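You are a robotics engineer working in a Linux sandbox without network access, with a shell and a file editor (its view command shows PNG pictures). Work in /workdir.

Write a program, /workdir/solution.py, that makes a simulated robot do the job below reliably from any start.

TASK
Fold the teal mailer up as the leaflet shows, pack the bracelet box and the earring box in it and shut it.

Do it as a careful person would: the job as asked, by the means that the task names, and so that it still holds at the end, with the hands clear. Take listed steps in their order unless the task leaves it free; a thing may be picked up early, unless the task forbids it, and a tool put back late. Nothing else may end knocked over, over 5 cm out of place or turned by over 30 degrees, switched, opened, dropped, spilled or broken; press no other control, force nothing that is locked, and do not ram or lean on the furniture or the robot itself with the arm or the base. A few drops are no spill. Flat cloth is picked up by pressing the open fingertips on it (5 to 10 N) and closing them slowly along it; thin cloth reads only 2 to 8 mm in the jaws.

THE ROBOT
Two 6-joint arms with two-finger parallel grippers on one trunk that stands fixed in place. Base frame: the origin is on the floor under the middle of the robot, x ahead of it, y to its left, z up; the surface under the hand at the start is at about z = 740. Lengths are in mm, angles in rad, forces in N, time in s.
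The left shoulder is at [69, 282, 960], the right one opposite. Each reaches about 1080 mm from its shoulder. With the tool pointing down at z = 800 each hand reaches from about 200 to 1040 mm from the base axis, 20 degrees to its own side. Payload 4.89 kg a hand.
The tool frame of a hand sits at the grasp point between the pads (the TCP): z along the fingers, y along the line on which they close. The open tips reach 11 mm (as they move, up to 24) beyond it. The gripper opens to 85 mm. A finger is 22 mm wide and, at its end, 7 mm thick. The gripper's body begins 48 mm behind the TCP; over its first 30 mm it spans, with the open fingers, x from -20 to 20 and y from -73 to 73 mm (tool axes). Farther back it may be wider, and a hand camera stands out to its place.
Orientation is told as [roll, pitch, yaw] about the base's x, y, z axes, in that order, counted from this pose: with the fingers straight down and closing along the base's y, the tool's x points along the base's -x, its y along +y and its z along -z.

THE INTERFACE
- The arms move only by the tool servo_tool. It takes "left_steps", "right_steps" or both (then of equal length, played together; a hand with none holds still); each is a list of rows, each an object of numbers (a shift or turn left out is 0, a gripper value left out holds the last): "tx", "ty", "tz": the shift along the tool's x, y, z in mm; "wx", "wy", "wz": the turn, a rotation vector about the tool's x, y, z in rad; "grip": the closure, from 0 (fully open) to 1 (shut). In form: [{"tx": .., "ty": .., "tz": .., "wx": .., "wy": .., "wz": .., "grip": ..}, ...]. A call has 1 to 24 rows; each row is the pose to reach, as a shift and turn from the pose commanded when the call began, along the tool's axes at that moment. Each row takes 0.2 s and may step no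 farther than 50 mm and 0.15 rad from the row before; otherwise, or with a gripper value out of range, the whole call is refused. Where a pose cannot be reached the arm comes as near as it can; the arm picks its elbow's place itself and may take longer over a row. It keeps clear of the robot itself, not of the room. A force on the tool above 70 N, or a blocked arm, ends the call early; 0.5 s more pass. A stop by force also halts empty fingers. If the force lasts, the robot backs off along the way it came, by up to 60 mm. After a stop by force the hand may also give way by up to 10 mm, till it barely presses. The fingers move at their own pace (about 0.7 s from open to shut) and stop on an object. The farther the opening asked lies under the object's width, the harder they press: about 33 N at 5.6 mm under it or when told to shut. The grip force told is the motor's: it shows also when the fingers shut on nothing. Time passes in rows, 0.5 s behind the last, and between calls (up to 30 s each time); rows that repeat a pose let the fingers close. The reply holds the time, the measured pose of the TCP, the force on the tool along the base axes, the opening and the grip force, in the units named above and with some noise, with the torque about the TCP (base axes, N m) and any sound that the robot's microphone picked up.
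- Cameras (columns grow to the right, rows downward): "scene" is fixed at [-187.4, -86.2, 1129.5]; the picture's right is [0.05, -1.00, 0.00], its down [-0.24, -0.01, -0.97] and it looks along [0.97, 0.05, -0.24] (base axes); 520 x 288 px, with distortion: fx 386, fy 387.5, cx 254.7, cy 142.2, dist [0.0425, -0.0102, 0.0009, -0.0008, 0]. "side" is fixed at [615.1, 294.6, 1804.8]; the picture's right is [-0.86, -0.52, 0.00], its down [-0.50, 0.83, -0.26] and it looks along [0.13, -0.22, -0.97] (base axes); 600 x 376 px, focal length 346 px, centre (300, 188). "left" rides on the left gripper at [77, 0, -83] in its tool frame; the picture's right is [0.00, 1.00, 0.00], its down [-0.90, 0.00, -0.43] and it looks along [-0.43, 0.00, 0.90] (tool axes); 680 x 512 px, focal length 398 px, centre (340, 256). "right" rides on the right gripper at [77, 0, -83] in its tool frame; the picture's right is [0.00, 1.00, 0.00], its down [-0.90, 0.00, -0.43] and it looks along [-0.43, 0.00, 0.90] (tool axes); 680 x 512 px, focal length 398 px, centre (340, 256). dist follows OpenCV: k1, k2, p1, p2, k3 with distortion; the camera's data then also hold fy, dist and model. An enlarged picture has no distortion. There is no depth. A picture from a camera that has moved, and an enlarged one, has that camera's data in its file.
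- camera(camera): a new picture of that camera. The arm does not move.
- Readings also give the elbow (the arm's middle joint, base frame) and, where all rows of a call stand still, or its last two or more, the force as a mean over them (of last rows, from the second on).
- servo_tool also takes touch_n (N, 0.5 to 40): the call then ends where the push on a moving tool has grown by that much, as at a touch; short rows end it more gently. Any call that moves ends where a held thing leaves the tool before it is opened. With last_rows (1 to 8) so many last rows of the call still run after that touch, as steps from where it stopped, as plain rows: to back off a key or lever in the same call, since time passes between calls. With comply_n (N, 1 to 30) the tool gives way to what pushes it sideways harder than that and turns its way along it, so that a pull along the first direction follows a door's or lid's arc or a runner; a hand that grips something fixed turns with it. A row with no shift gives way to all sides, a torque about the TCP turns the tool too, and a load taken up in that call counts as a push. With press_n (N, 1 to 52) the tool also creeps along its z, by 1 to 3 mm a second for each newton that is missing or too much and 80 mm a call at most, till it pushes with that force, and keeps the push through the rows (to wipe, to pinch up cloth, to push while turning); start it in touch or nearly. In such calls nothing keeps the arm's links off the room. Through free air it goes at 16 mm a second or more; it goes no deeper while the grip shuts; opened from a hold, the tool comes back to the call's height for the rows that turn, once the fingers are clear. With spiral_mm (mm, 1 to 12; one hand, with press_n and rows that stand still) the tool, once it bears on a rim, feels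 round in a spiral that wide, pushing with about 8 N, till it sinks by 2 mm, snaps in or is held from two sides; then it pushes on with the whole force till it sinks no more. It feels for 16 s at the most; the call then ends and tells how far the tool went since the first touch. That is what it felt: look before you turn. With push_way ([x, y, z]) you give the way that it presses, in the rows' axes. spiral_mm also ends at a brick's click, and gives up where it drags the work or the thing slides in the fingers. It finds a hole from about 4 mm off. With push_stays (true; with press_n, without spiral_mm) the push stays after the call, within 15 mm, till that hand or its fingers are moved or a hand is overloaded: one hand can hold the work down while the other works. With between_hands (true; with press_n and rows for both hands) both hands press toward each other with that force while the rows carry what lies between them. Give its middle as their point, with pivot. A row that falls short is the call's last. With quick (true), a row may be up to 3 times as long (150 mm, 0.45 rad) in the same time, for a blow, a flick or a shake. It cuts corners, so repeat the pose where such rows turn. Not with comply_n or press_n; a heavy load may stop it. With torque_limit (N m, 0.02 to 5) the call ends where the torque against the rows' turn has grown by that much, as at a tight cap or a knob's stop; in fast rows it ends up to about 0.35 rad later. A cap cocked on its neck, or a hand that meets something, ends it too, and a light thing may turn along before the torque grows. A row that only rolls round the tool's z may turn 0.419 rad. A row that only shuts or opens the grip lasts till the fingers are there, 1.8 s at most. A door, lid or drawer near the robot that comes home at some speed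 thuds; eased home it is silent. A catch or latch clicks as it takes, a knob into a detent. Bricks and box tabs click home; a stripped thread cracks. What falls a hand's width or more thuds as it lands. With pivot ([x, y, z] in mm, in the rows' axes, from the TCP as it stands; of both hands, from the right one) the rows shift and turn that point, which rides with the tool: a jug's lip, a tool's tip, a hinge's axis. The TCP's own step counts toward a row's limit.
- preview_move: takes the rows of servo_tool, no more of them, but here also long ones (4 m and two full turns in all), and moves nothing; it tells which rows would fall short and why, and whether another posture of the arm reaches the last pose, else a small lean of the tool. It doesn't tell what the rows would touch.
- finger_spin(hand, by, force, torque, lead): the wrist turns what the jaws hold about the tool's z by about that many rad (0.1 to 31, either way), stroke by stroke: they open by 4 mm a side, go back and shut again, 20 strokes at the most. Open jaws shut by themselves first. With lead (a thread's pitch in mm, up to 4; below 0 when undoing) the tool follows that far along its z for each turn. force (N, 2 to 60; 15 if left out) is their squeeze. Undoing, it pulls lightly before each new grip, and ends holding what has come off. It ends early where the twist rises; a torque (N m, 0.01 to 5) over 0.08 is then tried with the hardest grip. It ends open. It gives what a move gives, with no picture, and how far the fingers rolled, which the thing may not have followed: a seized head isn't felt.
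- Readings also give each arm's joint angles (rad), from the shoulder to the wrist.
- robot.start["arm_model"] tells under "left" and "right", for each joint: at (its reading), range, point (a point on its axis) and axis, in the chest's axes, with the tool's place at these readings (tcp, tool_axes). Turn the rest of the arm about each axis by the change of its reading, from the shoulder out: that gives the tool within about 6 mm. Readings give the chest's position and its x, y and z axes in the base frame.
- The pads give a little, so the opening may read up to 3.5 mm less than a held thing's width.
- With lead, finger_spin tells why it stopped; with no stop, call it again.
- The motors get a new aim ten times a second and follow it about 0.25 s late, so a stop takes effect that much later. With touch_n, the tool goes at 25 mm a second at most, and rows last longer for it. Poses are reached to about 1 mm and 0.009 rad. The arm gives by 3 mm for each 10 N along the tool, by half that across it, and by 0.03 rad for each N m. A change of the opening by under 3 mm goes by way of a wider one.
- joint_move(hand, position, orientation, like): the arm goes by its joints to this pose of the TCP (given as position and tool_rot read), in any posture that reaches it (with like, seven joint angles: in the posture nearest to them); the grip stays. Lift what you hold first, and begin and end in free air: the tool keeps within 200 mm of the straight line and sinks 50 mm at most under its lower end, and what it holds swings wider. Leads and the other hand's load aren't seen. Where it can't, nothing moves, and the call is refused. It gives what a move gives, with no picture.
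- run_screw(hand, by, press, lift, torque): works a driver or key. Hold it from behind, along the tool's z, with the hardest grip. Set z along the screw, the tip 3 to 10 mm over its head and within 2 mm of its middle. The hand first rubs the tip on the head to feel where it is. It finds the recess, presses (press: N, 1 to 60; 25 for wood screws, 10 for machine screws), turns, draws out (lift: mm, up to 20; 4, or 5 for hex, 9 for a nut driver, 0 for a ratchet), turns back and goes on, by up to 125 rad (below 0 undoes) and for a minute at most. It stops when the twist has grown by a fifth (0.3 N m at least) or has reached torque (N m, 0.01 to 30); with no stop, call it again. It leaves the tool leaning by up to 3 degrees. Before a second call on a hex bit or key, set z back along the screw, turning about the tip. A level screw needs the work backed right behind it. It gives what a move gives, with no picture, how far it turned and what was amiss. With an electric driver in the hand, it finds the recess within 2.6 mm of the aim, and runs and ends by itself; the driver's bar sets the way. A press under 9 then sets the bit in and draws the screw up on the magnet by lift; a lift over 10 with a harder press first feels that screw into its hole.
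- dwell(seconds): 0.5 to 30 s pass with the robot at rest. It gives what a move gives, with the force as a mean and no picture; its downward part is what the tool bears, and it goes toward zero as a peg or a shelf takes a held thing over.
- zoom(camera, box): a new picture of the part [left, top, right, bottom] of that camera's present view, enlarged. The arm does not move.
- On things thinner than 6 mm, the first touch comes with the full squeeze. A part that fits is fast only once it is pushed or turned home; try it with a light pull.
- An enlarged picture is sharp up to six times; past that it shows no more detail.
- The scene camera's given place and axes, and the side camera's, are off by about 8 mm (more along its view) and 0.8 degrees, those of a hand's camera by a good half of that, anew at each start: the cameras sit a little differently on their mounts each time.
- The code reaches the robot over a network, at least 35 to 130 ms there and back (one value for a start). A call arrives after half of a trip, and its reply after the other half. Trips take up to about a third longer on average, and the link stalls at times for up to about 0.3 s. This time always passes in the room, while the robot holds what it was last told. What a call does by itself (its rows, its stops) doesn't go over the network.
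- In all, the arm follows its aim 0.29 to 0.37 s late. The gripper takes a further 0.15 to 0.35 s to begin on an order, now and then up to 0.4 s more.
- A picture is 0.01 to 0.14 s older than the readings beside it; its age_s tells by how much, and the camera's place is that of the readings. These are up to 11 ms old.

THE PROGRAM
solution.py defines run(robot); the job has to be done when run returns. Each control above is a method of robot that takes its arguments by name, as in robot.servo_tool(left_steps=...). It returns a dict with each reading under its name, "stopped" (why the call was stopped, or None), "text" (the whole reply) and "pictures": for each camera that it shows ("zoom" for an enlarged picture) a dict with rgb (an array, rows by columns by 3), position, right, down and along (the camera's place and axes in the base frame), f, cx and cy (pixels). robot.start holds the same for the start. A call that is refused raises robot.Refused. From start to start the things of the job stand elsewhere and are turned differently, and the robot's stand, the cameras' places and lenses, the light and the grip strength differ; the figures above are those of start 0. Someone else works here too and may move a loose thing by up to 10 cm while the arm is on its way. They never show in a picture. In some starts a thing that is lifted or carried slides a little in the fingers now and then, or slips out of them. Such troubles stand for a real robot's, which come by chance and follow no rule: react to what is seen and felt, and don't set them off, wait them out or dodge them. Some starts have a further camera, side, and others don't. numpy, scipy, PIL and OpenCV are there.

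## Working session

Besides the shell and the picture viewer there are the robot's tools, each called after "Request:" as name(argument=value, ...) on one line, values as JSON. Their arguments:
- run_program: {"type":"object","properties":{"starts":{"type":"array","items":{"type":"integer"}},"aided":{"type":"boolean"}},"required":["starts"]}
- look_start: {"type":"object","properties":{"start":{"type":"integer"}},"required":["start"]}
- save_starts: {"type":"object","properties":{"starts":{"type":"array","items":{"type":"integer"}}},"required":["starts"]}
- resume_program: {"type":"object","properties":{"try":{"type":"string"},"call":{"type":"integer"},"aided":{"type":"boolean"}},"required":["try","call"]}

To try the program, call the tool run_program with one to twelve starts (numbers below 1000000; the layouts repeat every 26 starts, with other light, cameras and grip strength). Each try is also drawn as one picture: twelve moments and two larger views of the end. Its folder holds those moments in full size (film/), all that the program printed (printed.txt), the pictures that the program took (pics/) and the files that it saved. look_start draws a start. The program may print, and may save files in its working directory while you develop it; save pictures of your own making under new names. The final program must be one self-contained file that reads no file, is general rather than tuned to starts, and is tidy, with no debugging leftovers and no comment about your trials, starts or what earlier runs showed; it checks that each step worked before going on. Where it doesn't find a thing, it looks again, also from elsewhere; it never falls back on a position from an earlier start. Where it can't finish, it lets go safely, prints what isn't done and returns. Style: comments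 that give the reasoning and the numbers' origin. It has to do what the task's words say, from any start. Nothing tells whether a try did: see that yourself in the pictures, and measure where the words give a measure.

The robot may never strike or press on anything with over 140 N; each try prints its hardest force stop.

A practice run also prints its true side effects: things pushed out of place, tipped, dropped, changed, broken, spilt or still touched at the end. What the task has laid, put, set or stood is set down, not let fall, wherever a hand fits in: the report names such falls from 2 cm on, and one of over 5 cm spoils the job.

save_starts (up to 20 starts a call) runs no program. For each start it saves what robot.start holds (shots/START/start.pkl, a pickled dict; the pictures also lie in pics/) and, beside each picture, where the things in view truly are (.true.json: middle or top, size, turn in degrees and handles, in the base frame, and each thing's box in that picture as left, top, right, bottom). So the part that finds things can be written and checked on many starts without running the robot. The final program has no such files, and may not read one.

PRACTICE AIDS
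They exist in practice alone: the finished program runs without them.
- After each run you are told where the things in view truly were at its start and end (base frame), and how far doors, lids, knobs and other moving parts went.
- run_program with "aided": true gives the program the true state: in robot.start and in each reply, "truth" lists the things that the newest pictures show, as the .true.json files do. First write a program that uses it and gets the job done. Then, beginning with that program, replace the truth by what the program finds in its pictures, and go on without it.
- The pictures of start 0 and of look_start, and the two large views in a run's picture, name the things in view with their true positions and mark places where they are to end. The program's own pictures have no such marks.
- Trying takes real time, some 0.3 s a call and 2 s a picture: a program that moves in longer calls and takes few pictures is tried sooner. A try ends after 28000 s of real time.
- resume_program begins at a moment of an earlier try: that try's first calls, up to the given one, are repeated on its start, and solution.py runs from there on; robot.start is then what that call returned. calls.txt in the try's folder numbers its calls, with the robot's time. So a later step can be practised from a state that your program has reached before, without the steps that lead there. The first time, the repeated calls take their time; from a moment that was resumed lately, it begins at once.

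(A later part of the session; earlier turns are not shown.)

```bash
cd /workdir && cat src/c_vision.py src/d_seeing.py src/d_site.py
```

```text
# ----------------------------------------------------------------------------
# Pictures. Colours are told by the ratios of their channels, which hardly
# change with the light.
# ----------------------------------------------------------------------------
CELL = 5.0                                  # mm to a cell of the desk's map
MAP_X, MAP_Y = np.arange(0, 1400, CELL), np.arange(-900, 1050, CELL)
MAP = np.stack(np.meshgrid(MAP_X, MAP_Y, [DESK], indexing='ij'), -1)[:, :, 0]


class View:
    """A picture and the pinhole camera that took it."""

    def __init__(self, picture, hand=None, error=np.zeros(8)):
        self.hand, self.rgb = hand, np.ascontiguousarray(picture['rgb'], np.float32)
        u, _, v = np.linalg.svd(np.c_[picture['right'], picture['down'], picture['along']])
        self.nominal = pose(u @ v, picture['position'])
        self.focal = np.array([picture['f'], picture.get('fy', picture['f'])])
        self.centre = np.array([picture['cx'], picture['cy']]) - 0.5
        self.correct(error)

    def correct(self, error):
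        """error: the camera's shift and turn on its mount, and the tilt of the whole hand."""
        turned, tilted = Rotation.from_rotvec(np.radians([error[3:6], [*error[6:], 0]])).as_matrix()
        self.pose = pose(tilted @ self.nominal[:3, :3] @ turned, apply(self.nominal, error[:3]))

    def pixels(self, points):
        p = apply(inverse(self.pose), points)
        return self.centre + self.focal * p[..., :2] / np.maximum(p[..., 2:], 1e-3)

    def depth(self, points):
        return (points - self.pose[:3, 3]) @ self.pose[:3, 2]

    def shows(self, pixels, margin=2):
        return ((pixels > margin) & (pixels < np.array(self.rgb.shape[1::-1]) - 1 - margin)).all(-1)

    def at(self, pixels, image=None):
        """The colours at a 2-D array of pixels; black outside the picture."""
        return cv2.remap(self.rgb if image is None else image,
                         np.clip(pixels, -9, 9999).astype(np.float32), None, cv2.INTER_LINEAR)


def tints(rgb):
    """Green over red and blue over green, as logarithms, and the brightness."""
    r, g, b = np.moveaxis(np.log(rgb + 6), -1, 0)
    return g - r, b - g, rgb.max(-1)


def is_teal(rgb):
    """Nothing else here has a quarter more green than red; the robot's caps are bluer."""
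    green, blue, bright = tints(rgb)
    return (green > 0.22) & (blue < 0.3 * green) & (bright > 20)


def is_brown(rgb):
    """The desk, its mat and the floor."""
    green, blue, bright = tints(rgb)
    return (green < -0.08) & (blue < -0.1) & (green + blue < -0.35) & (bright > 60)


def rectangle(left, right, front, back):
    return np.array([(right, front, 0), (right, back, 0), (left, back, 0), (left, front, 0)], float)


def drawn(outlines, T, grid):
    """1 in the cells of a map that lie within the outlines, when these are placed at T."""
    image, cell = np.zeros(grid.shape[:2], np.float32), grid[1, 0, 0] - grid[0, 0, 0]
    for outline in outlines:
        corners = (apply(T, outline) - grid[0, 0])[:, 1::-1] / cell
        cv2.fillPoly(image, [np.int32(corners * 16)], 1, shift=4)
    return image


def search(grid, layers, yaws):
    """Slides outlines over maps. Each layer is (map, outlines); the result is the pose at which
    the outlines cover the greatest sum of their maps, and that sum in mm2."""
    cell = grid[1, 0, 0] - grid[0, 0, 0]
    n = int(max(np.linalg.norm(o, axis=1).max() for _, outlines in layers for o in outlines) / cell) + 1
    near = np.stack(np.meshgrid(*[np.arange(-n, n + 1) * cell] * 2, [0], indexing='ij'), -1)[:, :, 0]
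    best = (-np.inf,)
    for yaw in yaws:
        score = sum(cv2.filter2D(np.float32(values), -1, drawn(outlines, flat_pose(0, 0, yaw), near),
                                 borderType=cv2.BORDER_CONSTANT) for values, outlines in layers)
        i = np.unravel_index(score.argmax(), score.shape)
        best = max(best, (score[i], *grid[i][:2], yaw))
    return flat_pose(*best[1:], DESK), best[0] * cell ** 2


def search_blank(views):
    """The flat blank's rough pose, and the part of it that was seen as teal."""
    grid = MAP[::2, ::2]
    seen = [view.at(view.pixels(grid)) for view in views]
    votes = sum(is_teal(rgb) * 1.0 - is_brown(rgb) for rgb in seen).clip(-1, 1)
    blank, area = search(grid, [(votes, BLANK)], range(0, 360, 4))
    return blank, area / sum(cv2.contourArea(np.float32(outline[:, :2])) for outline in BLANK)


def edge_points(outline, spacing):
    """Points along an outline that runs anticlockwise, and the outward direction at each."""
    points, outward = [], []
    for a, b in zip(outline, np.roll(outline, -1, 0)):
        count = max(1, int(np.linalg.norm(b - a) / spacing))
        points += [a + (b - a) * (k + 0.5) / count for k in range(count)]
        outward += [np.cross(unit(b - a), Z)] * count
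    return np.array(points), np.array(outward)


EDGES = {name: edge_points(panel[3], 5) for name, panel in PANELS.items()}


def faces_toward(view, mailer, angles):
    """For each panel, the motion that takes its outline to the face that the camera sees."""
    faces = {}
    for name, T in fold(angles).items():
        if name:
            T = mailer @ T
            faces[name] = shifted(T, MID * T[:3, 2] * np.sign(apply(inverse(T), view.pose[:3, 3])[2]))
    return faces


def silhouette(view, faces):
    mask = np.zeros(view.rgb.shape[:2], np.uint8)
    for name, T in faces.items():
        points = apply(T, np.r_[PANELS[name][3], EDGES[name][0]])
        points = points[view.depth(points) > 15]
        if len(points):
            cv2.fillConvexPoly(mask, cv2.convexHull(np.int32(view.pixels(points) * 8)), 1, shift=3)
    return mask


def match_outline(view, mailer, angles, reach):
    """Looks for the end of the teal within reach (mm) of the expected outline. For each point
    of the outline in view: its panel, its place, the direction across the line of sight in
    which it was searched, and how far out the edge was found (nan if not)."""
    faces = faces_toward(view, mailer, angles)
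    parts = []
    for name, T in faces.items():
        p, outward = apply(T, EDGES[name][0]), EDGES[name][1] @ T[:3, :3].T
        sight = unit(p - view.pose[:3, 3])
        facing = sight @ T[:3, 2]
        normal = unit(np.cross(np.cross(T[:3, 2], outward), sight)) * np.sign(facing)[:, None]
        keep = (np.abs(facing) > 0.2) & (view.depth(p) > 40) & view.shows(view.pixels(p), 8)
        parts.append((np.full(keep.sum(), name), p[keep], normal[keep]))
    names, points, normals = map(np.concatenate, zip(*parts))
    if not len(names):
        return names, points, normals, np.zeros(0)
    pixel = view.depth(points) / view.focal[0]
    offsets = np.maximum(pixel, reach / 16)[:, None] * np.arange(-20, 21)
    lines = view.pixels(points[:, None] + offsets[..., None] * normals[:, None])
    covered = view.at(lines, silhouette(view, faces))
    rgb = view.at(lines)
    # The black grippers hide the outline in places; their edges do not count.
    teal, lit = is_teal(rgb), rgb.max(-1) > 65
    keep = covered[:, 16:18].all(1) & ~covered[:, 22:26].any(1) & (teal | lit)[:, [15, 25]].all(1)
    drop = -np.gradient(rgb[..., 1] - rgb[..., 0], axis=1).clip(None, 0)
    edge = np.roll(teal, 3, 1) & np.roll(lit & ~teal, -3, 1) & (np.abs(offsets) <= reach)
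    best = (drop * edge * (1.3 - np.abs(offsets) / reach)).argmax(1)
    weight = drop ** 2 * (np.abs(np.arange(41) - best[:, None]) <= 2) + 1e-9
    found = np.where(edge.any(1), (weight * offsets).sum(1) / weight.sum(1), np.nan)
    return names[keep], points[keep], normals[keep], found[keep]


def hangs_on(name, crease):
    return name is not None and (name == crease or hangs_on(PANELS[name][0], crease))


def fit_outline(views, mailer, angles, reaches, errors=None):
    """Fits the mailer's pose and its bent creases to the pictures, and the mounts of the hand
    cameras too if they are given. The last result is the part of the outline that fits."""
    creases, expected, angles = list(angles), np.array(list(angles.values()), float), dict(angles)
    first = 3 + len(creases)
    # How far each unknown is likely to be off; the mounts' figures follow the data sheet.
    mount = [4, 4, 9, 0.5, 0.5, 0.5, 0.2, 0.2]
    spread = np.r_[30, 30, 10, [10] * len(creases), mount * 2 if errors else []]
    total, degree = np.zeros(len(spread)), np.radians(1)
    for reach in reaches:
        rows, misses, noise, placed = [], [], [], fold(angles)
        for view in views:
            names, points, normals, found = match_outline(view, mailer, angles, reach)
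            J = np.zeros((len(found), len(spread)))
            J[:, :2], J[:, 2] = normals[:, :2], degree * np.cross(points - mailer[:3, 3], normals)[:, 2]
            for k, crease in enumerate(creases):
                T, (_, point, axis, _) = mailer @ placed[crease], PANELS[crease]
                moves = np.isin(names, [name for name in PANELS if hangs_on(name, crease)])
                lever = degree * np.cross(points - apply(T, point), normals)
                J[:, 3 + k] = moves * (lever @ T[:3, :3] @ axis)
            if errors:
                k, R = first + 8 * HANDS.index(view.hand), view.pose[:3, :3]
                lever = degree * np.cross(points - view.pose[:3, 3], normals)
                J[:, k:k + 8] = -np.c_[normals @ R, lever @ R, lever[:, :2]]
            rows, misses = rows + [J], misses + [found]
        J, misses = np.concatenate(rows), np.concatenate(misses)
        J, miss, step = J[np.isfinite(misses)], misses[np.isfinite(misses)], 0 * total
        for scale in reach / np.array([1, 2, 4, 6]):
            # Points on one edge share their errors, so each counts as if it were 2 mm off.
            weighted = J.T / (1 + ((miss - J @ step) / scale) ** 2) ** 2 / max(2, reach / 2) ** 2
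            step = np.linalg.solve(weighted @ J + np.diag(spread ** -2.0),
                                   weighted @ miss - total / spread ** 2)
        total += step
        mailer = flat_pose(*(mailer[:2, 3] + step[:2]), yaw_of(mailer) + step[2], DESK)
        angles = dict(zip(creases, expected + total[3:first]))
        if errors:
            errors.update(zip(HANDS, total[first:].reshape(2, 8)))
            for view in views:
                view.correct(errors[view.hand])
    return mailer, angles, (np.abs(miss - J @ step) < 2).sum() / max(len(misses), 40)


def guesses(views, mailer, angles):
    """Where a mailer that has been pushed away may be: for each turn, the shift that puts
    the most of it on teal."""
    placed = fold(angles)
    points = np.concatenate([apply(placed[name], 0.85 * EDGES[name][0][::5] + 0.15 * panel[3].mean(0))
                             for name, panel in PANELS.items()])
    shifts = np.mgrid[-120:121:12, -120:121:12, :1].reshape(3, -1).T
    found = []
    for yaw in range(-45, 46, 9):
        turned = mailer @ flat_pose(0, 0, yaw)
        seen = [view.at(view.pixels(apply(turned, points) + shifts[:, None])) for view in views]
        score = sum(is_teal(rgb).sum(1) - 3 * is_brown(rgb).sum(1) for rgb in seen)
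        found.append((score.max(), yaw, shifted(turned, shifts[score.argmax()])))
    return [T for *_, T in sorted(found)[-4:]]


def scan_crease(views, mailer, angles, crease):
    """The outline fit only finds a crease near its expected angle. This tries all angles, and
    gives the one whose silhouette covers the most teal and the least else."""
    tried = np.r_[angles[crease], -30:71:10]
    _, _, _, outline = PANELS[crease]
    scores = -400.0 * (tried != angles[crease])     # in mm2; a flap that sticks out shows as 1500
    for view in views:
        votes = np.where(is_teal(view.rgb), 1.0, -1.0 * (view.rgb.max(-1) > 65))
        middle = apply(mailer @ fold(angles)[crease], outline.mean(0))
        pixel = np.linalg.norm(middle - view.pose[:3, 3]) / view.focal[0]
        for k, angle in enumerate(tried):
            covered = silhouette(view, faces_toward(view, mailer, {**angles, crease: angle}))
            scores[k] += votes[covered > 0].sum() * pixel ** 2
    return tried[scores.argmax()]


# ----------------------------------------------------------------------------
# Keeping track of the mailer.
# ----------------------------------------------------------------------------
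SURVEY_HEIGHT = 345         # the fingertips pass over the leaflet, which is 265 tall
ONE_CAMERA = 8              # mm by which a single picture may misplace a corner of the mailer
FINGERS = [(0.40, 0.56), (0.60, 0.56), (0.63, 0.73), (0.72, 0.75), (1, 1),
           (0, 1), (0.28, 0.75), (0.37, 0.73)]      # the shut fingers in a hand's picture


class Eyes:
    """Holds the mailer's pose and the angles of its creases, as last seen or expected."""

    def __init__(self, robot, hands):
        self.robot, self.hands = robot, hands
        self.errors = {hand: np.zeros(8) for hand in HANDS}
        self.mailer, self.angles, self.views = None, {}, []

    def view(self, hand):
        view = View(self.robot.camera(camera=hand)['pictures'][hand], hand, self.errors[hand])
        if self.hands.width(hand) < 2:
            cv2.fillPoly(view.rgb, [np.int32(np.multiply(FINGERS, view.rgb.shape[1::-1]))], 0)
        return view

    def hover(self, middle, height, bearing, lean):
        """Brings both hands high over a point of the desk; at bearing 0 they look ahead."""
        paths = {}
        for hand, arm in self.hands.arms.items():
            tip = middle + (-120, -200 * SIDE[hand], height)
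            out = (tip - arm.base) * (1, 1, 0)
            tip += unit(out) * np.clip(np.linalg.norm(out), 450, 800) - out
            paths[hand] = [spot(tip, (-lean, 0), SIDE[hand] * bearing - 180)]
        self.hands.go(np.eye(4), paths, rest=1)

    def look_round(self, middle):
        """Each hand looks outward, ahead and inward."""
        views = []
        for bearing, lean in ((-60, 0), (10, 24), (110, 0)):
            self.hover(middle, SURVEY_HEIGHT, bearing, lean)
            views += [self.view(hand) for hand in HANDS]
        return views

    def survey(self):
        """Finds the blank and the things round it. The blank's known outline also tells
        how the cameras really sit on the hands."""
        blank, teal = search_blank([View(p) for p in self.robot.start['pictures'].values()])
        self.hands.rise(DESK + SURVEY_HEIGHT)
        for elsewhere in (0, -300, 300, 0):
            middle = apply(blank, MIDDLE) if teal > 0.2 else np.array([650, elsewhere, DESK])
            views = self.look_round(middle)
            blank, teal = search_blank(views)
            if np.linalg.norm(apply(blank, MIDDLE) - middle) < 80:
                errors = dict(self.errors)
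                blank, _, fits = fit_outline(views, blank, {}, (30, 20, 10, 5, 3, 3), errors)
                if fits > 0.8:
                    break
        else:
            raise Failed('the flat mailer was not found')
        self.mailer, self.errors = blank, errors
        for elsewhere in ((150, 200, 0), (-100, -200, 0)):
            try:
                return Site(views, blank)
            except Failed:
                views += self.look_round(middle + elsewhere)
        return Site(views, blank)

    def expect(self, angles):
        self.angles.update(angles)

    def look(self, hands=HANDS, doubt=0):
        """Measures the mailer anew. The result is how far its floor's corners have moved, or
        infinity if it was not recognised. A move of less than doubt is not taken over."""
        self.views, before = [self.view(hand) for hand in hands], self.mailer
        fits = [fit_outline(self.views, before, self.angles, (16, 10, 6, 4, 3))]
        if fits[0][2] < 0.65:               # in its true place, about 0.9 of the outline fits
            others = (guesses(self.views, before, self.angles) if self.angles
                      else [search_blank(self.views)[0]])
            fits += [fit_outline(self.views, T, self.angles, (30, 20, 16, 10, 6, 4, 3)) for T in others]
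        mailer, angles, fitting = max(fits, key=lambda fit: fit[2])
        if fitting < 0.4:
            return np.inf
        off = np.linalg.norm(apply(mailer, BLANK[0]) - apply(before, BLANK[0]), axis=1).max()
        if off >= doubt:
            self.mailer, self.angles = mailer, angles
        return off

    def find_again(self):
        for height, bearing in ((290, 45), (SURVEY_HEIGHT, 0), (SURVEY_HEIGHT, 90)):
            self.hands.rise(DESK + height)
            self.hover(apply(self.mailer, MIDDLE), height, bearing, 0)
            if np.isfinite(self.look()):
                return
        raise Failed('the mailer was lost from sight')

    def stands(self, crease):
        """Whether the last pictures show this crease folded, whatever was expected."""
        self.angles[crease] = scan_crease(self.views, self.mailer, self.angles, crease)
        return self.angles[crease] > 70


# ----------------------------------------------------------------------------
# The work place: the desk's front edge and what stands on the desk.
# ----------------------------------------------------------------------------
TRAY_FLOOR, TRAY_X, TRAY_Y = 4.0, 62.5, 107.5      # measured; _X and _Y are half widths
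LEAFLET_X, LEAFLET_TALL, LEAFLET_SLOPE = 210.0, 305.0, 60.0
RIM_POINTS = np.concatenate([edge_points(outline, 20)[0] for outline in BLANK] + BLANK)
MIDDLE = np.array([0, 55.0, 0])             # the blank sweeps least when it turns about here


class Site:
    """A map of the desk from above, put together from the hands' pictures."""

    def __init__(self, views, blank):
        layers, weights = [], []
        for view in views:
            clear = ndimage.binary_closing(view.rgb.any(-1), iterations=2) * 1.0
            pixels = view.pixels(MAP)
            layers.append(view.at(pixels, cv2.blur(view.rgb, (3, 3))))
            weights.append(ndimage.distance_transform_edt(view.at(pixels, clear) > 0.99))
        # The pictures differ in brightness, so each fades out toward its border.
        total = sum(weights)
        self.seen = total > 0
        self.rgb = sum(rgb * (w / (total + 1e-6))[..., None] for w, rgb in zip(weights, layers))
        self.middle = apply(blank, MIDDLE)
        self.covered = ndimage.binary_dilation(drawn(BLANK, blank, MAP), iterations=2)
        self.inward, self.edge = self.find_edge(blank)
        self.on_desk = self.seen & ~self.covered & (self.inside(MAP) > 10)
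        self.leaflet = self.find_leaflet()
        self.tray = self.find_tray()
        green, blue, _ = tints(self.rgb)
        # The purple cloth has less green than both red and blue.
        things = ndimage.binary_opening(self.on_desk & (blue > 0) & (green < 0), iterations=2) * 1.0
        things += drawn([rectangle(-TRAY_X, TRAY_X, -TRAY_Y, TRAY_Y)], self.tray, MAP)
        things += drawn([rectangle(-LEAFLET_X, LEAFLET_X, 0, 200)], self.leaflet, MAP)
        self.free = CELL * (ndimage.distance_transform_edt(things == 0)
                            - ndimage.distance_transform_edt(things))

    def inside(self, points):
        """How far points lie inside the desk's front edge."""
        return points @ self.inward - self.edge

    def room(self, points):
        """How far points lie from the things on the desk."""
        cells = (points - MAP[0, 0])[..., :2] / CELL
        return ndimage.map_coordinates(self.free, np.moveaxis(cells, -1, 0), order=1, mode='nearest')

    def off_leaflet(self, balls):
        """The gap between an arm's balls and the sloping leaflet."""
        p = apply(inverse(self.leaflet @ pose(turn(X, LEAFLET_SLOPE))), balls)
        nearest = p.clip((-LEAFLET_X, 0, 0), (LEAFLET_X, LEAFLET_TALL, 0))
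        return (np.linalg.norm(p - nearest, axis=-1) - Arm.RADII).min(-1)

    def behind_leaflet(self, point):
        x, y, _ = apply(inverse(self.leaflet), point)
        return abs(x) < LEAFLET_X and y > 0

    def find_edge(self, blank):
        """The longest straight step from dark floor to bright wood that lies between the
        blank and the robot's own base, which ends 250 mm from its middle."""
        clear = ndimage.binary_erosion(self.seen & ~self.covered, iterations=2)
        level, best = np.where(clear, np.log(self.rgb[..., 0] + 6), np.nan), (0,)
        for bearing in np.arange(-80, 80, 0.5):
            inward = turn(Z, bearing) @ X
            depths = np.arange(250, max(300, blank[:3, 3] @ inward - 30), CELL)
            lines = (self.middle + (depths - self.middle @ inward)[:, None, None] * inward
                     + np.arange(-500, 500, 10)[:, None] * np.cross(Z, inward))
            cells = np.moveaxis((lines - MAP[0, 0])[..., :2] / CELL, -1, 0)
            values = ndimage.map_coordinates(level, cells, order=1, cval=np.nan)
            score = np.nan_to_num(values[2:] - values[:-2]).clip(-0.2, 0.2).mean(1) / 0.2
            best = max(best, (score.max(), bearing, depths[1 + score.argmax()]))
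        if best[0] < 0.38:                  # the grain of the wood scores about 0.3
            raise Failed("the desk's edge was not found")
        return turn(Z, best[1]) @ X, best[2]

    def find_leaflet(self):
        """The middle of the leaflet's foot: white with teal drawings, and wood before it."""
        green, blue, _ = tints(self.rgb)
        wood = self.on_desk & (green + blue < -0.25)
        paper = self.on_desk * (0.5 + 1.5 * is_teal(self.rgb) - 4.5 * wood - 2.0 * (blue > 0.15))
        facing = bearing_of(self.inward) - 90
        layers = [(paper, [rectangle(-LEAFLET_X, LEAFLET_X, 0, 80)]),
                  (2.0 * wood, [rectangle(-LEAFLET_X - 40, LEAFLET_X + 40, -30, 80)])]
        leaflet, area = search(MAP, layers, facing + np.arange(-45, 46, 3))
        if area < 30000:                    # about half of what it scores in full view
            raise Failed('the leaflet was not found')
        return leaflet

    def find_tray(self):
        """The tray's rim is much darker than the wood round it."""
        level = np.log(self.rgb[..., 0] + 6)
        wood = ndimage.percentile_filter(level[::4, ::4], 75, 13).repeat(4, 0).repeat(4, 1)
        darker = ((wood[:len(MAP_X), :len(MAP_Y)] - level - 0.35) / 0.25).clip(-1, 1)
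        dark = self.on_desk * np.where(tints(self.rgb)[0] < -0.1, darker, -1)

        def grown(by):
            return [rectangle(-TRAY_X - by, TRAY_X + by, -TRAY_Y - by, TRAY_Y + by)]

        layers = [(-dark, grown(20)), (2 * dark, grown(0)), (-dark, grown(-30))]
        tray, area = search(MAP, layers, range(0, 180, 4))
        if area < 7000:                     # a third of its rim
            raise Failed('the tray was not found')
        return tray
```

```bash
cd /workdir && cat src/e_fold.py
```

```text
# ----------------------------------------------------------------------------
# Folding. A crease of this card keeps only about 0.58 of its bend beyond the
# first 12 degrees, and some 8 degrees more when it is held for a few seconds.
# So a flap that has to stand at a right angle by itself is first bent to 150
# degrees or more, held there, and followed back so that it does not flick.
# The blank weighs 0.5 N and a crease takes up to 4 N, so one hand always holds
# the card down while the other bends it.
# ----------------------------------------------------------------------------
CREASE_N = 4
EDGE_N = 16                 # the pads' friction, 0.55, then carries twice CREASE_N
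HOLD_N, FIRM_N = 35, 45     # card slides on the desk at a third of the hold
OUTWARD = {'left': -180, 'right': 0}        # camera bearings that face away from the box
UPRIGHT = 86                # where an overbent wall comes to rest
CLEAR, OVER_LID = 95, 268   # heights at which fingertips pass over the walls and the standing lid
VANTAGE = {hand: spot((125 * s, -65, 180), (14 * s, -14), 45 * s - 90) for hand, s in SIDE.items()}


def on_back(panel, point, angles, lean=(0, 0), camera=-90):
    """The spot that touches the outside of a panel at a point of the flat blank."""
    T = fold(angles)[panel]
    return touching(apply(T, (*point, 0)), -T[:3, 2], lean, camera)


def astride(side, x, z, lean, opening):
    """A spot over a side wall; (x, z) is the pad's corner of the fingertip that is farther in."""
    middle = np.array([side * (x + opening / 2 * cos(lean)), 0, z - opening / 2 * sin(lean)])
    return spot(middle, (side * lean, 0), -90, opening)


class Worker:
    """Moves the hands in the mailer's frame."""

    def __init__(self, hands, eyes):
        self.hands, self.eyes = hands, eyes

    def go(self, hand, *path, **options):
        return self.hands.go(self.eyes.mailer, {hand: path}, **options)

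    def loaded(self, hand, s, push):
        return self.hands.loaded(self.eyes.mailer, hand, s, push)

    def here(self, hand):
        return self.hands.spot(hand, self.eyes.mailer)

    def height(self, hand):
        return self.hands.tip(hand, self.eyes.mailer)[2]

    def felt(self, hand):
        return self.eyes.mailer[:3, :3].T @ self.hands.force(hand)

    def pushing(self, hand, push):
        """The aim at which a hand that is in touch pushes with this force instead."""
        return self.loaded(hand, self.here(hand), push + self.felt(hand))

    def over(self, hand, goal, height=CLEAR):
        """A path up to a height, across, and down to the goal."""
        here = self.here(hand)
        return [at_height(here, max(height, here[2])), at_height(goal, max(height, goal[2])), goal]

    def look(self):
        """From above the front corners, the cameras see the foot of two walls each."""
        for _ in range(4):
            paths = {h: self.over(h, VANTAGE[h], max(CLEAR, self.here(h)[2])) for h in HANDS}
            self.hands.go(self.eyes.mailer, paths, rest=1)
            off = self.eyes.look()
            if off < 30:
                return
            if np.isinf(off):
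                self.eyes.find_again()
        raise Failed('the mailer was not recognised from close by')

    def press(self, hand, point, lean=None, camera=None, height=CLEAR, brace=None, top=CARD):
        """Pins the card to the desk, with the wrist leaning away from the other hand. With
        brace, it does so firmly, and pushes that way (N) against a push that is to come."""
        lean = (22 * SIDE[hand], 0) if lean is None else lean
        camera = OUTWARD[hand] if camera is None else camera
        down = touching(np.r_[point, top - 1], Z, lean, camera)
        push = -HOLD_N * Z if brace is None else np.r_[brace, -FIRM_N]
        self.go(hand, *self.over(hand, moved(down, 6 * Z), height),
                (down, 6), (self.loaded(hand, down, 0.7 * push * Z), 7))
        self.bear(hand, push)

    def bear(self, hand, push):
        """Corrects the aim of a hand that is in touch, until it pushes with this force."""
        for _ in range(3):
            missing = push + self.felt(hand)
            if np.linalg.norm(missing) < 4:
                return
            self.go(hand, self.loaded(hand, self.here(hand), 0.9 * missing), rest=1)

    def hold(self, hand, point, **how):
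        """Pins the card, and makes sure that it was not moved since the last look."""
        for aside in (0, 2.5, 5):           # a finger that slid off a wall has to aim farther out
            self.press(hand, np.add(point, (aside * SIDE[hand], 0)), **how)
            if self.eyes.look([OTHER[hand]]) < ONE_CAMERA:
                return
            self.look()
        raise Failed('the mailer would not lie still')

    def hold_wall(self, hand, squarely=False):
        """Pins a side wall by its outer edge, out of the lid's way, or squarely on its top, which
        keeps the box from tipping. The leaning fingertip's lowest corner lies 10 mm farther out."""
        s = SIDE[hand]
        x, top, inward = (86.5, RIM, 4) if squarely else (102, RIM - 4.5, 2)
        self.hold(hand, (s * x, -16), top=top, brace=(-s * inward, 0))


class Folder(Worker):
    def until_folded(self, creases, step, *arguments):
        """Repeats a step until the creases are seen to stand, and it does not answer False."""
        for _ in range(3):
            felt_right = step(*arguments) is not False
            self.look()
            if all([self.eyes.stands(crease) for crease in creases]) and felt_right:
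                return
        raise Failed(f'the {" and ".join(creases) or "tuck flap"} would not stay folded')

    def fold_up(self):
        """The steps in the leaflet's order: long walls up, ears in, side walls up and over."""
        self.look()
        self.until_folded(['front wall'], self.front_wall)
        self.until_folded(['back wall'], self.back_wall)
        for hand in HANDS:
            self.until_folded([f'{hand} front ear', f'{hand} back ear'], self.ears, hand)
        for hand in HANDS:
            self.until_folded([f'{hand} outer wall'], self.side, hand)

    def shut_lid(self):
        """The leaflet's last steps: wings and tuck flap in, lid down."""
        for hand in HANDS:
            self.until_folded([f'{hand} lid wing'], self.wing, hand)
        self.until_folded([], self.tuck)
        self.until_folded(['lid', 'tuck flap'], self.shut)

    def lift_edge(self, hand, crease, outward, length, camera):
        """Lifts a flap that lies flat: the side of the fingertips is pushed against its
        cut edge, toward the crease, and takes it up by friction. Let go at 42 degrees, it
        stays at about 20. The result is a path on which a finger then raises it to 65."""
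        def edge(a, force):
            along = outward * cos(a) + Z * sin(a)
            p = crease + length * along + (MID * sin(a) + PAD_WIDE / 2) * outward
            lift = CREASE_N * (Z * cos(a) - outward * sin(a)) * (a > 0)
            return self.loaded(hand, spot(p, camera=camera), lift - force * along)

        beside = moved(edge(0, 0), 4 * outward)
        for _ in range(4):
            self.go(hand, (beside, SLOW))
            # The hand may stand 2 mm higher than it was told, and the edge is only 3 high.
            down = -max(0, self.height(hand) - 0.3) * Z
            self.go(hand, *[moved(edge(0, force), down) for force in (0, 0.8 * EDGE_N)],
                    pace=4, rest=1)
            for _ in range(4):
                missing = EDGE_N - self.felt(hand) @ outward
                if missing < 3:
                    break
                self.go(hand, self.loaded(hand, self.here(hand), -missing * outward), rest=1)
            off = (self.here(hand) - edge(0, EDGE_N))[:3]
            self.go(hand, *[moved(edge(a, EDGE_N), off) for a in steps(0, 42, 6)], pace=EASY)
            lifted = self.felt(hand) @ outward > CREASE_N / 2
            self.go(hand, at_height(beside, 0.6 * length), pace=EASY)
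            if lifted:
                return [crease + outward * length * r + z * Z
                        for r, z in ((1.05, 3), (0.93, 3), (0.76, 26), (0.42, 40))]
        raise Failed('a flap would not come up from the desk')

    def overbend(self, hand, push, way):
        """At 133 degrees a long wall's ears meet the side panels. Some 25 N bend them back,
        so that the wall gets to 152, where it is left to set for 3 s."""
        for force in (14, 22, 28, 34, 38):
            self.go(hand, (self.pushing(hand, force * unit(way)), 5), rest=1)
            if self.height(hand) < push(152)[2]:
                break
        self.go(hand, self.here(hand), rest=14)

    def front_wall(self):
        x = 35                              # beside the thumb notch

        def push(a):
            lean = np.interp(a, (80, 135), (0, 12))
            return on_back('front wall', (x, -HALF_Y - 48), {'front wall': a}, (lean, -lean))

        self.hold('left', (-40, 32), brace=(0, -EDGE_N / 2))
        self.go('right', *self.over('right', spot((x, FRONT_Y - 17, 10)), 30))
        rise = self.lift_edge('right', np.array([x, -HALF_Y, 0]), -Y, -FRONT_Y - HALF_Y, -90)
        self.go('right', *[spot(p - PAD_WIDE / 2 * Y) for p in rise], pace=12)
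        self.go('right', *[push(a) for a in steps(75, 140, 13)], pace=EASY)
        self.overbend('right', push, (0, 0.3, -1))
        self.go('right', *[push(a) for a in steps(160, 70, 15)], pace=EASY)
        self.eyes.expect({'front wall': UPRIGHT, 'left front ear': -18, 'right front ear': -18})

    def back_wall(self):
        """The back wall has no free edge. So the tuck flap is raised and pinched, and carried
        in an arc round the wall's crease; the lid between them pulls the wall along."""
        x, depth = 25, 28                   # the pinch reaches halfway down the tuck flap

        def carry(a):
            r = TUCK_Y - HALF_Y
            return spot((x, HALF_Y + r * cos(a), depth + r * sin(a)), camera=0)

        def push(a):
            return on_back('back wall', (-30, HALF_Y + 48), {'back wall': a}, (-25, 10), -180)

        self.hold('left', (-35, 200), lean=(-22, -25), camera=-150, brace=(0, EDGE_N / 2), height=120)
        self.go('right', spot((130, 60, 140)), spot((90, END_Y, 60)), spot((x, END_Y + 17, 10)))
        rise = self.lift_edge('right', np.array([x, TUCK_Y, 0]), Y, END_Y - TUCK_Y, -90)
        around = [spot(p - 35 * Y, camera=0, opening=70) for p in rise]
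        self.go('right', at_height(around[0], 50), *[(s, 12) for s in around])
        self.go('right', (carry(0), 6), rest=1)
        self.press('left', (-150, 0))
        self.go('right', *[carry(a) for a in steps(0, 138, 7)])
        self.go('left', *self.over('left', moved(push(136), 10 * Z), 125), (push(140), SLOW))
        self.overbend('left', push, (0, -0.25, -1))
        self.press('left', (-150, 0), height=125)
        self.go('right', *[carry(a) for a in steps(138, UPRIGHT, 9)])
        self.go('right', 40, moved(carry(UPRIGHT), 50 * Z, opening=40))
        self.eyes.expect({'back wall': 88, 'left back ear': -18, 'right back ear': -18,
                          'lid': -6, 'tuck flap': 0})

    def ears(self, hand):
        """A fingertip gets behind each ear, which stands a little bent back, and takes it round.
        The wrist leans outward so that the gripper clears the wall and the other hand."""
        s = SIDE[hand]
        self.hold(OTHER[hand], (-30 * s, -8))
        for end, e in (('front', -1), ('back', 1)):
            ear = f'{hand} {end} ear'

            def push(a):
                lean = (s * 45, e * np.interp(a, (-30, 60, 170), (14, 4, -14)))
                return on_back(ear, (s * (EAR_X + 42), e * (HALF_Y + 15)),
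                               {f'{end} wall': UPRIGHT, ear: a}, lean)

            start = moved(push(-32), e * 24 * Y)
            self.go(hand, *self.over(hand, moved(start, s * 55 * X), 30), start)
            self.go(hand, *[push(a) for a in steps(-32, 163, 14)], pace=EASY, rest=9)
            self.go(hand, *[push(a) for a in steps(163, 70, 24)], moved(push(70), s * 60 * X))
            self.eyes.expect({ear: UPRIGHT})

    def square_walls(self, hand):
        """Folding the ears pushes the long walls out by some 7 degrees, and friction in the
        creases keeps them there. They are pushed in again: the back one by its ear's top edge."""
        s = SIDE[hand]
        front = [spot((s * 60, y, 50), (s * 20, 0), OUTWARD[hand]) for y in (-105, -HALF_Y - 4, -90)]
        ear = [touching(np.array([s * 96, y, z]), Z, (0, -28), OUTWARD[hand])
               for y, z in ((50, 76), (51, 60), (34, 56.5), (30, 80))]
        self.go(hand, *self.over(hand, front[0]), (front[1], SLOW), (front[2], EASY),
                at_height(front[2], CLEAR), ear[0], *[(p, 5) for p in ear[1:]])
        self.eyes.expect({'front wall': UPRIGHT, 'back wall': 88})

    def side(self, hand):
        """Raises a side wall and rolls it over the ears. One that has sprung open again
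        stands half folded, and is caught from outside."""
        s, other = SIDE[hand], OTHER[hand]
        sprung, other_locked = (self.eyes.angles.get(f'{h} outer wall', 0) > 25 for h in (hand, other))
        if sprung and not other_locked:
            self.hold(hand, (5 * s, -8), lean=(12 * s, 0), height=120)
            self.square_walls(other)
            self.look()
        self.hold(other, (-30 * s, -8))
        if sprung:
            self.go(hand, *self.over(hand, astride(s, 135, 90, 50, 32)))
            start = [(112, 64, 50, 32), (97, 73, 50, 32), (81, 78, 50, 32), (81, 68, 45, 32),
                     (73, 58, 25, 32)]
        else:
            if not other_locked:
                self.square_walls(hand)
            self.bear(other, (s * EDGE_N / 2, 0, -FIRM_N))
            self.side_up(hand)
            start = [(104, 85, 30, 0), (92, 84, 25, 0), (92, 84, 25, 32), (80, 76, 20, 32),
                     (72, 62, 15, 32)]
        self.bear(other, (-s * EDGE_N / 2, 0, -HOLD_N))
        return self.roll_over(hand, start)

    def side_up(self, hand):
        """Once the inner wall stands off the desk, a leaning finger gets under the whole side.
        A pad cannot slide toward a crease while it pushes, so the side is raised once from
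        far out, and let down to where it rests, before the finger moves in to just above the
        wall's top."""
        s = SIDE[hand]

        def push(a, r):
            return touching(np.array([s * (HALF_X + MID + r * cos(a)), 0, r * sin(a)]),
                            unit((s, 0, -1)), (s * 45, 0))

        ready = spot((s * (EDGE_X + 17), 0, 10), camera=OUTWARD[hand])
        self.go(hand, *self.over(hand, ready, 30))
        rise = self.lift_edge(hand, s * (INNER_X - 2) * X, s * X, EDGE_X - INNER_X + 2, OUTWARD[hand])
        self.go(hand, *[spot(p + PAD_WIDE / 2 * s * X, camera=OUTWARD[hand]) for p in rise], pace=12)
        self.go(hand, (at_height(ready, 40), EASY), moved(push(6, 150), 15 * Z), push(6, 140))
        self.go(hand, *[push(a, r) for a, r in (
            (7.5, 104), (25, 107), (45, 111), (65, 114), (90, 116),
            (42, 112), (40, 83), (55, 84), (70, 86), (86, 87))], pace=EASY)

    def roll_over(self, hand, start):
        """One finger bends the inner wall over and down while the other backs the outer wall.
        A pinch swings the tabs to their slots, and a push sends them in; True if they clicked."""
        s, middle = SIDE[hand], HALF_X - (INNER_X - TOP_X) / 2
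        self.hands.heard = ''
        way = start + [(70, 48, 8, 32), (69, 31, 0, 32), (69, 16, 0, 32), (middle - 16, 16, 0, 32)]
        self.go(hand, *[astride(s, *p) for p in way], pace=SLOW)
        self.go(hand, 6, rest=2)            # the double wall is 10 mm thick
        before = self.height(hand)
        for force in (12, 20, 28, 36, 44, 50, 50):
            self.go(hand, (self.pushing(hand, -force * Z), 4), rest=1)
            if self.hands.heard.count('click') >= 2 or self.height(hand) < before - 7:
                break
        # The tabs click with 1 mm still to go; flat fingertips on the top press them right home.
        here, top = self.pushing(hand, 0 * Z), spot((s * middle, 0, RIM))
        self.go(hand, here, 24, at_height(moved(here, opening=24), RIM + 12), 0,
                (top, 6), (self.loaded(hand, top, -28 * Z), 5), rest=1)
        self.go(hand, at_height(top, CLEAR))
        clicked = 'click' in self.hands.heard
        self.eyes.expect({f'{hand} {panel}': 90 if clicked else 50
                          for panel in ('outer wall', 'wall top', 'inner wall')})
        return clicked

    def wing(self, hand):
        """Like an ear, but the standing lid yields by about 9 degrees the way it is pushed."""
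        s, wing = SIDE[hand], f'{hand} lid wing'

        def push(a, lid):
            lean = (s * 55, np.interp(a, (0, 60, 170), (5, 0, -16)))
            return on_back(wing, (s * (WING_X + 38), LID_Y + 48),
                           {'back wall': UPRIGHT, 'lid': lid, wing: a}, lean)

        self.hold_wall(OTHER[hand], squarely=True)
        start = push(0, -20)
        self.go(hand, spot((s * 190, 0, 110), (s * 40, 0)), moved(start, s * 55 * X), start)
        # From 174 degrees it springs back to 98, and so will pass inside the side wall.
        self.go(hand, *[push(a, 9 * cos(a)) for a in steps(-12, 170, 14)], push(174, -13),
                pace=EASY, rest=12)
        self.go(hand, *[push(a, 0) for a in steps(174, 60, 23)], moved(push(60, 0), s * 50 * X))
        self.eyes.expect({wing: 98})

    def tuck(self):
        """Pinches the tuck flap and bends it by 100 degrees; True if it was held to the end.
        The wrist can lean forward by only 55, so the lid is tipped back for the rest."""
        def pinch(lid, tuck, opening=0, from_crease=30):
            T = fold({'back wall': UPRIGHT, 'lid': lid, 'tuck flap': tuck})['tuck flap']
            return spot(apply(T, (25, TUCK_Y + from_crease, MID)), (0, 90 - UPRIGHT - lid - tuck),
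                        OUTWARD['right'], opening)

        self.hold_wall('left')
        self.go('right', *self.over('right', pinch(-3, 7, 70), OVER_LID))
        self.go('right', pinch(-3, 7, 70, 43), pinch(-3, 7), rest=3)
        self.go('right', *[pinch(-42 * k, 7 + 93 * k) for k in steps(0, 1, 0.1)], rest=8)
        held = bool(self.hands.width('right') > CARD / 2)
        self.go('right', *[pinch(-42 + 25 * k, 100 - 45 * k) for k in steps(0, 1, 0.2)])
        self.go('right', 30, pinch(-17, 55, 30, 90), spot((125, -40, 250), camera=0, opening=30))
        self.eyes.expect({'lid': -15, 'tuck flap': 55} if held else {})
        return held

    def shut(self):
        """The open hand's front finger draws the lid down by its tuck flap, and bends that in to
        110 degrees just as its edge passes the front wall. The back finger then presses the lid
        a little beyond level, since it springs back."""
        x = 5

        def backward(lean):
            return np.array([0, cos(lean), sin(lean)])

        def guide(lid, tuck, lean, opening=50):
            T = fold({'back wall': UPRIGHT, 'lid': lid, 'tuck flap': tuck})['tuck flap']
            p = apply(T, (x, TUCK_Y + 36, -max(0, PAD_THICK * -backward(lean) @ T[:3, 2])))
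            return spot(p + opening / 2 * backward(lean), (0, -lean), OUTWARD['right'], opening)

        def press(lid, lean, from_crease, opening=62):
            p = apply(fold({'back wall': UPRIGHT, 'lid': lid})['lid'], (x, LID_Y + from_crease, 0))
            return spot(p - opening / 2 * backward(lean), (0, -lean), OUTWARD['right'], opening)

        self.hold_wall('left')
        way = np.array([(-30, 60, 0), (-10, 72, 0), (10, 80, 0), (30, 88, 5), (45, 100, 15),
                        (58, 110, 22), (68, 108, 26), (77, 104, 30)])
        behind = self.eyes.angles['lid'] - 20
        if behind < 50:
            start = guide(*[np.interp(behind, way[:, 0], column) for column in way.T])
            self.go('right', *self.over('right', start, OVER_LID))
            for p in way[1:][way[1:, 0] > behind]:
                self.go('right', guide(*p), pace=EASY)
        else:
            self.go('right', at_height(press(80, 14, 70), CLEAR + 20))
        for p in ((80, 14, 70), (88, 3, 70), (98, -10, 80)):
            self.go('right', press(*p), pace=SLOW)
        self.go('right', self.here('right'), rest=15)
        self.go('right', moved(self.here('right'), 60 * Z))
        self.eyes.expect({'lid': 90, 'tuck flap': 90, 'left lid wing': 92, 'right lid wing': 92})
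```

```bash
cd /workdir && cat src/f_place.py src/h_run.py
```

```text
# ----------------------------------------------------------------------------
# Laying the blank where both arms can work on it, with its lid away from the
# robot. Pressed fingertips slip on the card, so it is caged instead: one hand
# stands in a notch of its outline and the other in a notch opposite.
# ----------------------------------------------------------------------------
# The outermost spots of the folding: where both arms get to these, they get to all.
OUTERMOST = {hand: [spot((s * 245, 0, 5), camera=OUTWARD[hand]), spot((s * 265, 0, 15), (s * 45, 0)),
                    spot((s * 200, 124, 14), (s * 45, 14)), spot((s * 143, -124, 14), (s * 45, -14)),
                    spot((s * 180, 100, 102), (s * 55, 5)), spot((s * 50, 60, 115), (s * 55, -16)),
                    spot((s * 85, 0, 60)), VANTAGE[hand]] for hand, s in SIDE.items()}
OUTERMOST['left'] += [spot((-35, 200, 120), (-22, -25), -150)]
OUTERMOST['right'] += [spot((25, END_Y + 17, 10)), spot((25, 75, 270), camera=0),
                       spot((5, 150, 270), camera=0), spot((25, 125, 170), (0, -55), 0)]
# Where shut fingertips fit into the notches on the right, and the way out of each.
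NOTCHES = {'front': ((162.9, -69.7), (1, -1)), 'back': ((162.9, 69.7), (1, 1)),
           'lid': ((119.5, 128.9), (2.6, 0.8))}
CAGES = [((s, a), (-s, b)) for s in (-1, 1) for a, b in (
    ('front', 'back'), ('back', 'front'), ('front', 'lid'), ('lid', 'front'), ('lid', 'lid'))]
ENOUGH = 35                 # mm of margin beyond which more is no better


def in_notch(side, end, camera, play):
    point, outward = np.multiply(NOTCHES[end], (side, 1))
    return spot(np.r_[point + play * outward, 0], camera=camera)


def level_poses(middles, yaws):
    """The poses of a blank whose MIDDLE lies at these places."""
    return np.array([flat_pose(*p[:2], yaw, DESK) @ pose(p=-MIDDLE) for p, yaw in zip(middles, yaws)])


def spread_out(poses, points):
    return np.asarray(points, float) @ poses[:, :3, :3].transpose(0, 2, 1) + poses[:, None, :3, 3]


def shortfall(margins):
    """A cost that grows steeply as margins get small."""
    return (np.clip(1 - np.array(margins) / ENOUGH, 0, None) ** 3).sum(0)


class Placer(Worker):
    def __init__(self, hands, eyes, site):
        super().__init__(hands, eyes)
        self.site = site

    def margins(self, poses):
        """The room to spare, in mm, for folding the blank at each pose."""
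        site = self.site
        margins = [site.inside(spread_out(poses, np.r_[BLANK[0], [(-160, 0, 0)]])).min(1) - 5,
                   site.room(spread_out(poses, RIM_POINTS)).min(1) + 5]
        for hand, arm in self.hands.arms.items():
            tools = poses[:, None] @ np.array([tool_pose(s) for s in OUTERMOST[hand]])
            low = [s[:3] for s in OUTERMOST[hand] if s[2] < 30]
            margins += [arm.margin(tools).min(1) + 10, site.off_leaflet(arm.balls(tools)).min(1),
                        site.room(spread_out(poses, low)).min(1) - 15]
        return np.array(margins)

    def work_place(self):
        """The nearest place with good margins, searched on a coarse grid and then a fine one."""
        middle, yaw = apply(self.eyes.mailer, MIDDLE), -90
        for pitch in (40, 8):
            grid = np.mgrid[-6:7, -6:7, -4:5].reshape(3, -1).T * pitch
            middles, yaws = middle + grid, yaw + grid[:, 2] / 5
            margins = self.margins(level_poses(middles, yaws))
            way = np.linalg.norm((middles - apply(self.eyes.mailer, MIDDLE))[:, :2], axis=1)
            best = np.argmin(shortfall(margins) + (way / 1000) ** 2 + ((yaws + 90) / 80) ** 2)
            middle, yaw = middles[best], yaws[best]
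        if margins[:, best].min() < -20:    # the margins are cautious by that much
            raise Failed('there is no room on the desk where both arms reach the mailer')
        return middle, yaw

    def route(self, middle, yaw):
        """Poses on a bowed line to the work place, which keep the blank off the other things."""
        start, first = apply(self.eyes.mailer, MIDDLE), yaw_of(self.eyes.mailer)
        part, routes = np.linspace(0, 1, 61), []
        for bow in np.mgrid[-120:121:20, -120:121:20, :1].reshape(3, -1).T:
            middles = start + np.outer(part, middle - start) + np.outer(sin(180 * part), bow)
            poses = level_poses(middles, first + wrap(yaw - first) * sin(90 * part) ** 2)
            margins = [self.site.room(spread_out(poses, RIM_POINTS)).min(1) * 2,
                       self.site.inside(spread_out(poses, BLANK[0])).min(1) - 20]
            routes.append((shortfall(margins).mean() + bow @ bow / 500 ** 2, poses))
        return min(routes, key=lambda route: route[0])[1]

    def best_cage(self, route):
        """The notches for the two hands that get farthest along a route, and how far."""
        # Either way round the fingers fit a notch; the camera goes to the robot's side.
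        yaw = yaw_of(route[0]) + wrap(yaw_of(route[-1]) - yaw_of(route[0])) / 3
        cameras = {hand: 180 * round((40 * s - 180 - yaw) / 180) for hand, s in SIDE.items()}
        ranked = []
        for notches in CAGES:
            cage = {hand: (*notch, cameras[hand]) for hand, notch in zip(HANDS, notches)}
            tools = {hand: route @ tool_pose(in_notch(*cage[hand], 7)) for hand in HANDS}
            uncrossed = tools['left'][:, 1, 3] - tools['right'][:, 1, 3] + 80
            margins = [self.hands.apart(tools) - 40, uncrossed]
            for hand, arm in self.hands.arms.items():
                margins += [arm.margin(tools[hand]) - 18, self.site.inside(tools[hand][:, :3, 3]) - 10,
                            self.site.room(tools[hand][:, :3, 3]) - 12,
                            self.site.off_leaflet(arm.balls(tools[hand])) - 10]
            least = np.minimum.accumulate(np.min(margins, 0))
            count = (least > 0).sum()
            ranked.append(((count, -sum(end == 'lid' for _, end in notches), least[count - 1]), cage))
        (count, *_), cage = max(ranked, key=lambda entry: entry[0])
        if count < 4:
            raise Failed('the hands cannot get at the mailer to turn it')
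        return cage, count

    def stand(self, cage, poses, play, height=0, **options):
        """Takes the hands to their notches in a blank at these poses. At height 0 they bear on
        the desk with 3.5 N, so that they cannot ride over the thin card."""
        push, paths = -3.5 * (height == 0) * Z, {}
        for hand in HANDS:
            s = at_height(in_notch(*cage[hand], play), height)
            paths[hand] = [carried(T, self.hands.loaded(T, hand, s, push)) for T in poses]
        self.hands.go(np.eye(4), paths, ease=1.5, **options)

    def place(self):
        """Moves the blank, with new notches for each stretch, until it is seen to lie well."""
        middle, yaw = self.work_place()
        wanted = min(ENOUGH, self.margins(level_poses([middle], [yaw])).min()) - 12
        for _ in range(8):
            blank = self.eyes.mailer
            if self.margins(blank[None]).min() > wanted and abs(wrap(yaw_of(blank) - yaw)) < 5:
                return
            route = self.route(middle, yaw)
            cage, count = self.best_cage(route)
            self.stand(cage, [blank], 7, 110, rest=1)
            if self.eyes.look() < 10:
                self.stand(cage, [self.eyes.mailer], 7, 8)
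                self.stand(cage, [self.eyes.mailer], 7, pace=4)
                self.stand(cage, [self.eyes.mailer], 1, pace=3)
                self.stand(cage, route[:count], 1)
                self.eyes.mailer = route[count - 1]
                self.stand(cage, [self.eyes.mailer], 6, 1, pace=3)
                self.stand(cage, [self.eyes.mailer], 6, 60)
            self.eyes.hover(apply(self.eyes.mailer, MIDDLE), 250, 45, 0)
            if np.isinf(self.eyes.look()):
                self.eyes.find_again()
        raise Failed('the mailer could not be laid where both arms reach it')


def run(robot):
    hands = Hands(robot)
    eyes = Eyes(robot, hands)
    folder = Folder(hands, eyes)
    undone = ['folding the mailer', 'packing the two boxes', 'shutting the lid']
    try:
        site = eyes.survey()
        Placer(hands, eyes, site).place()
        for step in (folder.fold_up, Packer(hands, eyes, site).pack, folder.shut_lid):
            step()
            undone.pop(0)
        print('The mailer is folded, packed and shut.')
    except (Failed, robot.Refused) as reason:
        print(f'Not done: {", ".join(undone)}; {reason}.')
        try:
            hands.let_go()
        except (Failed, robot.Refused) as reason:
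            print(f'The hands may not be clear of the work; {reason}.')
```

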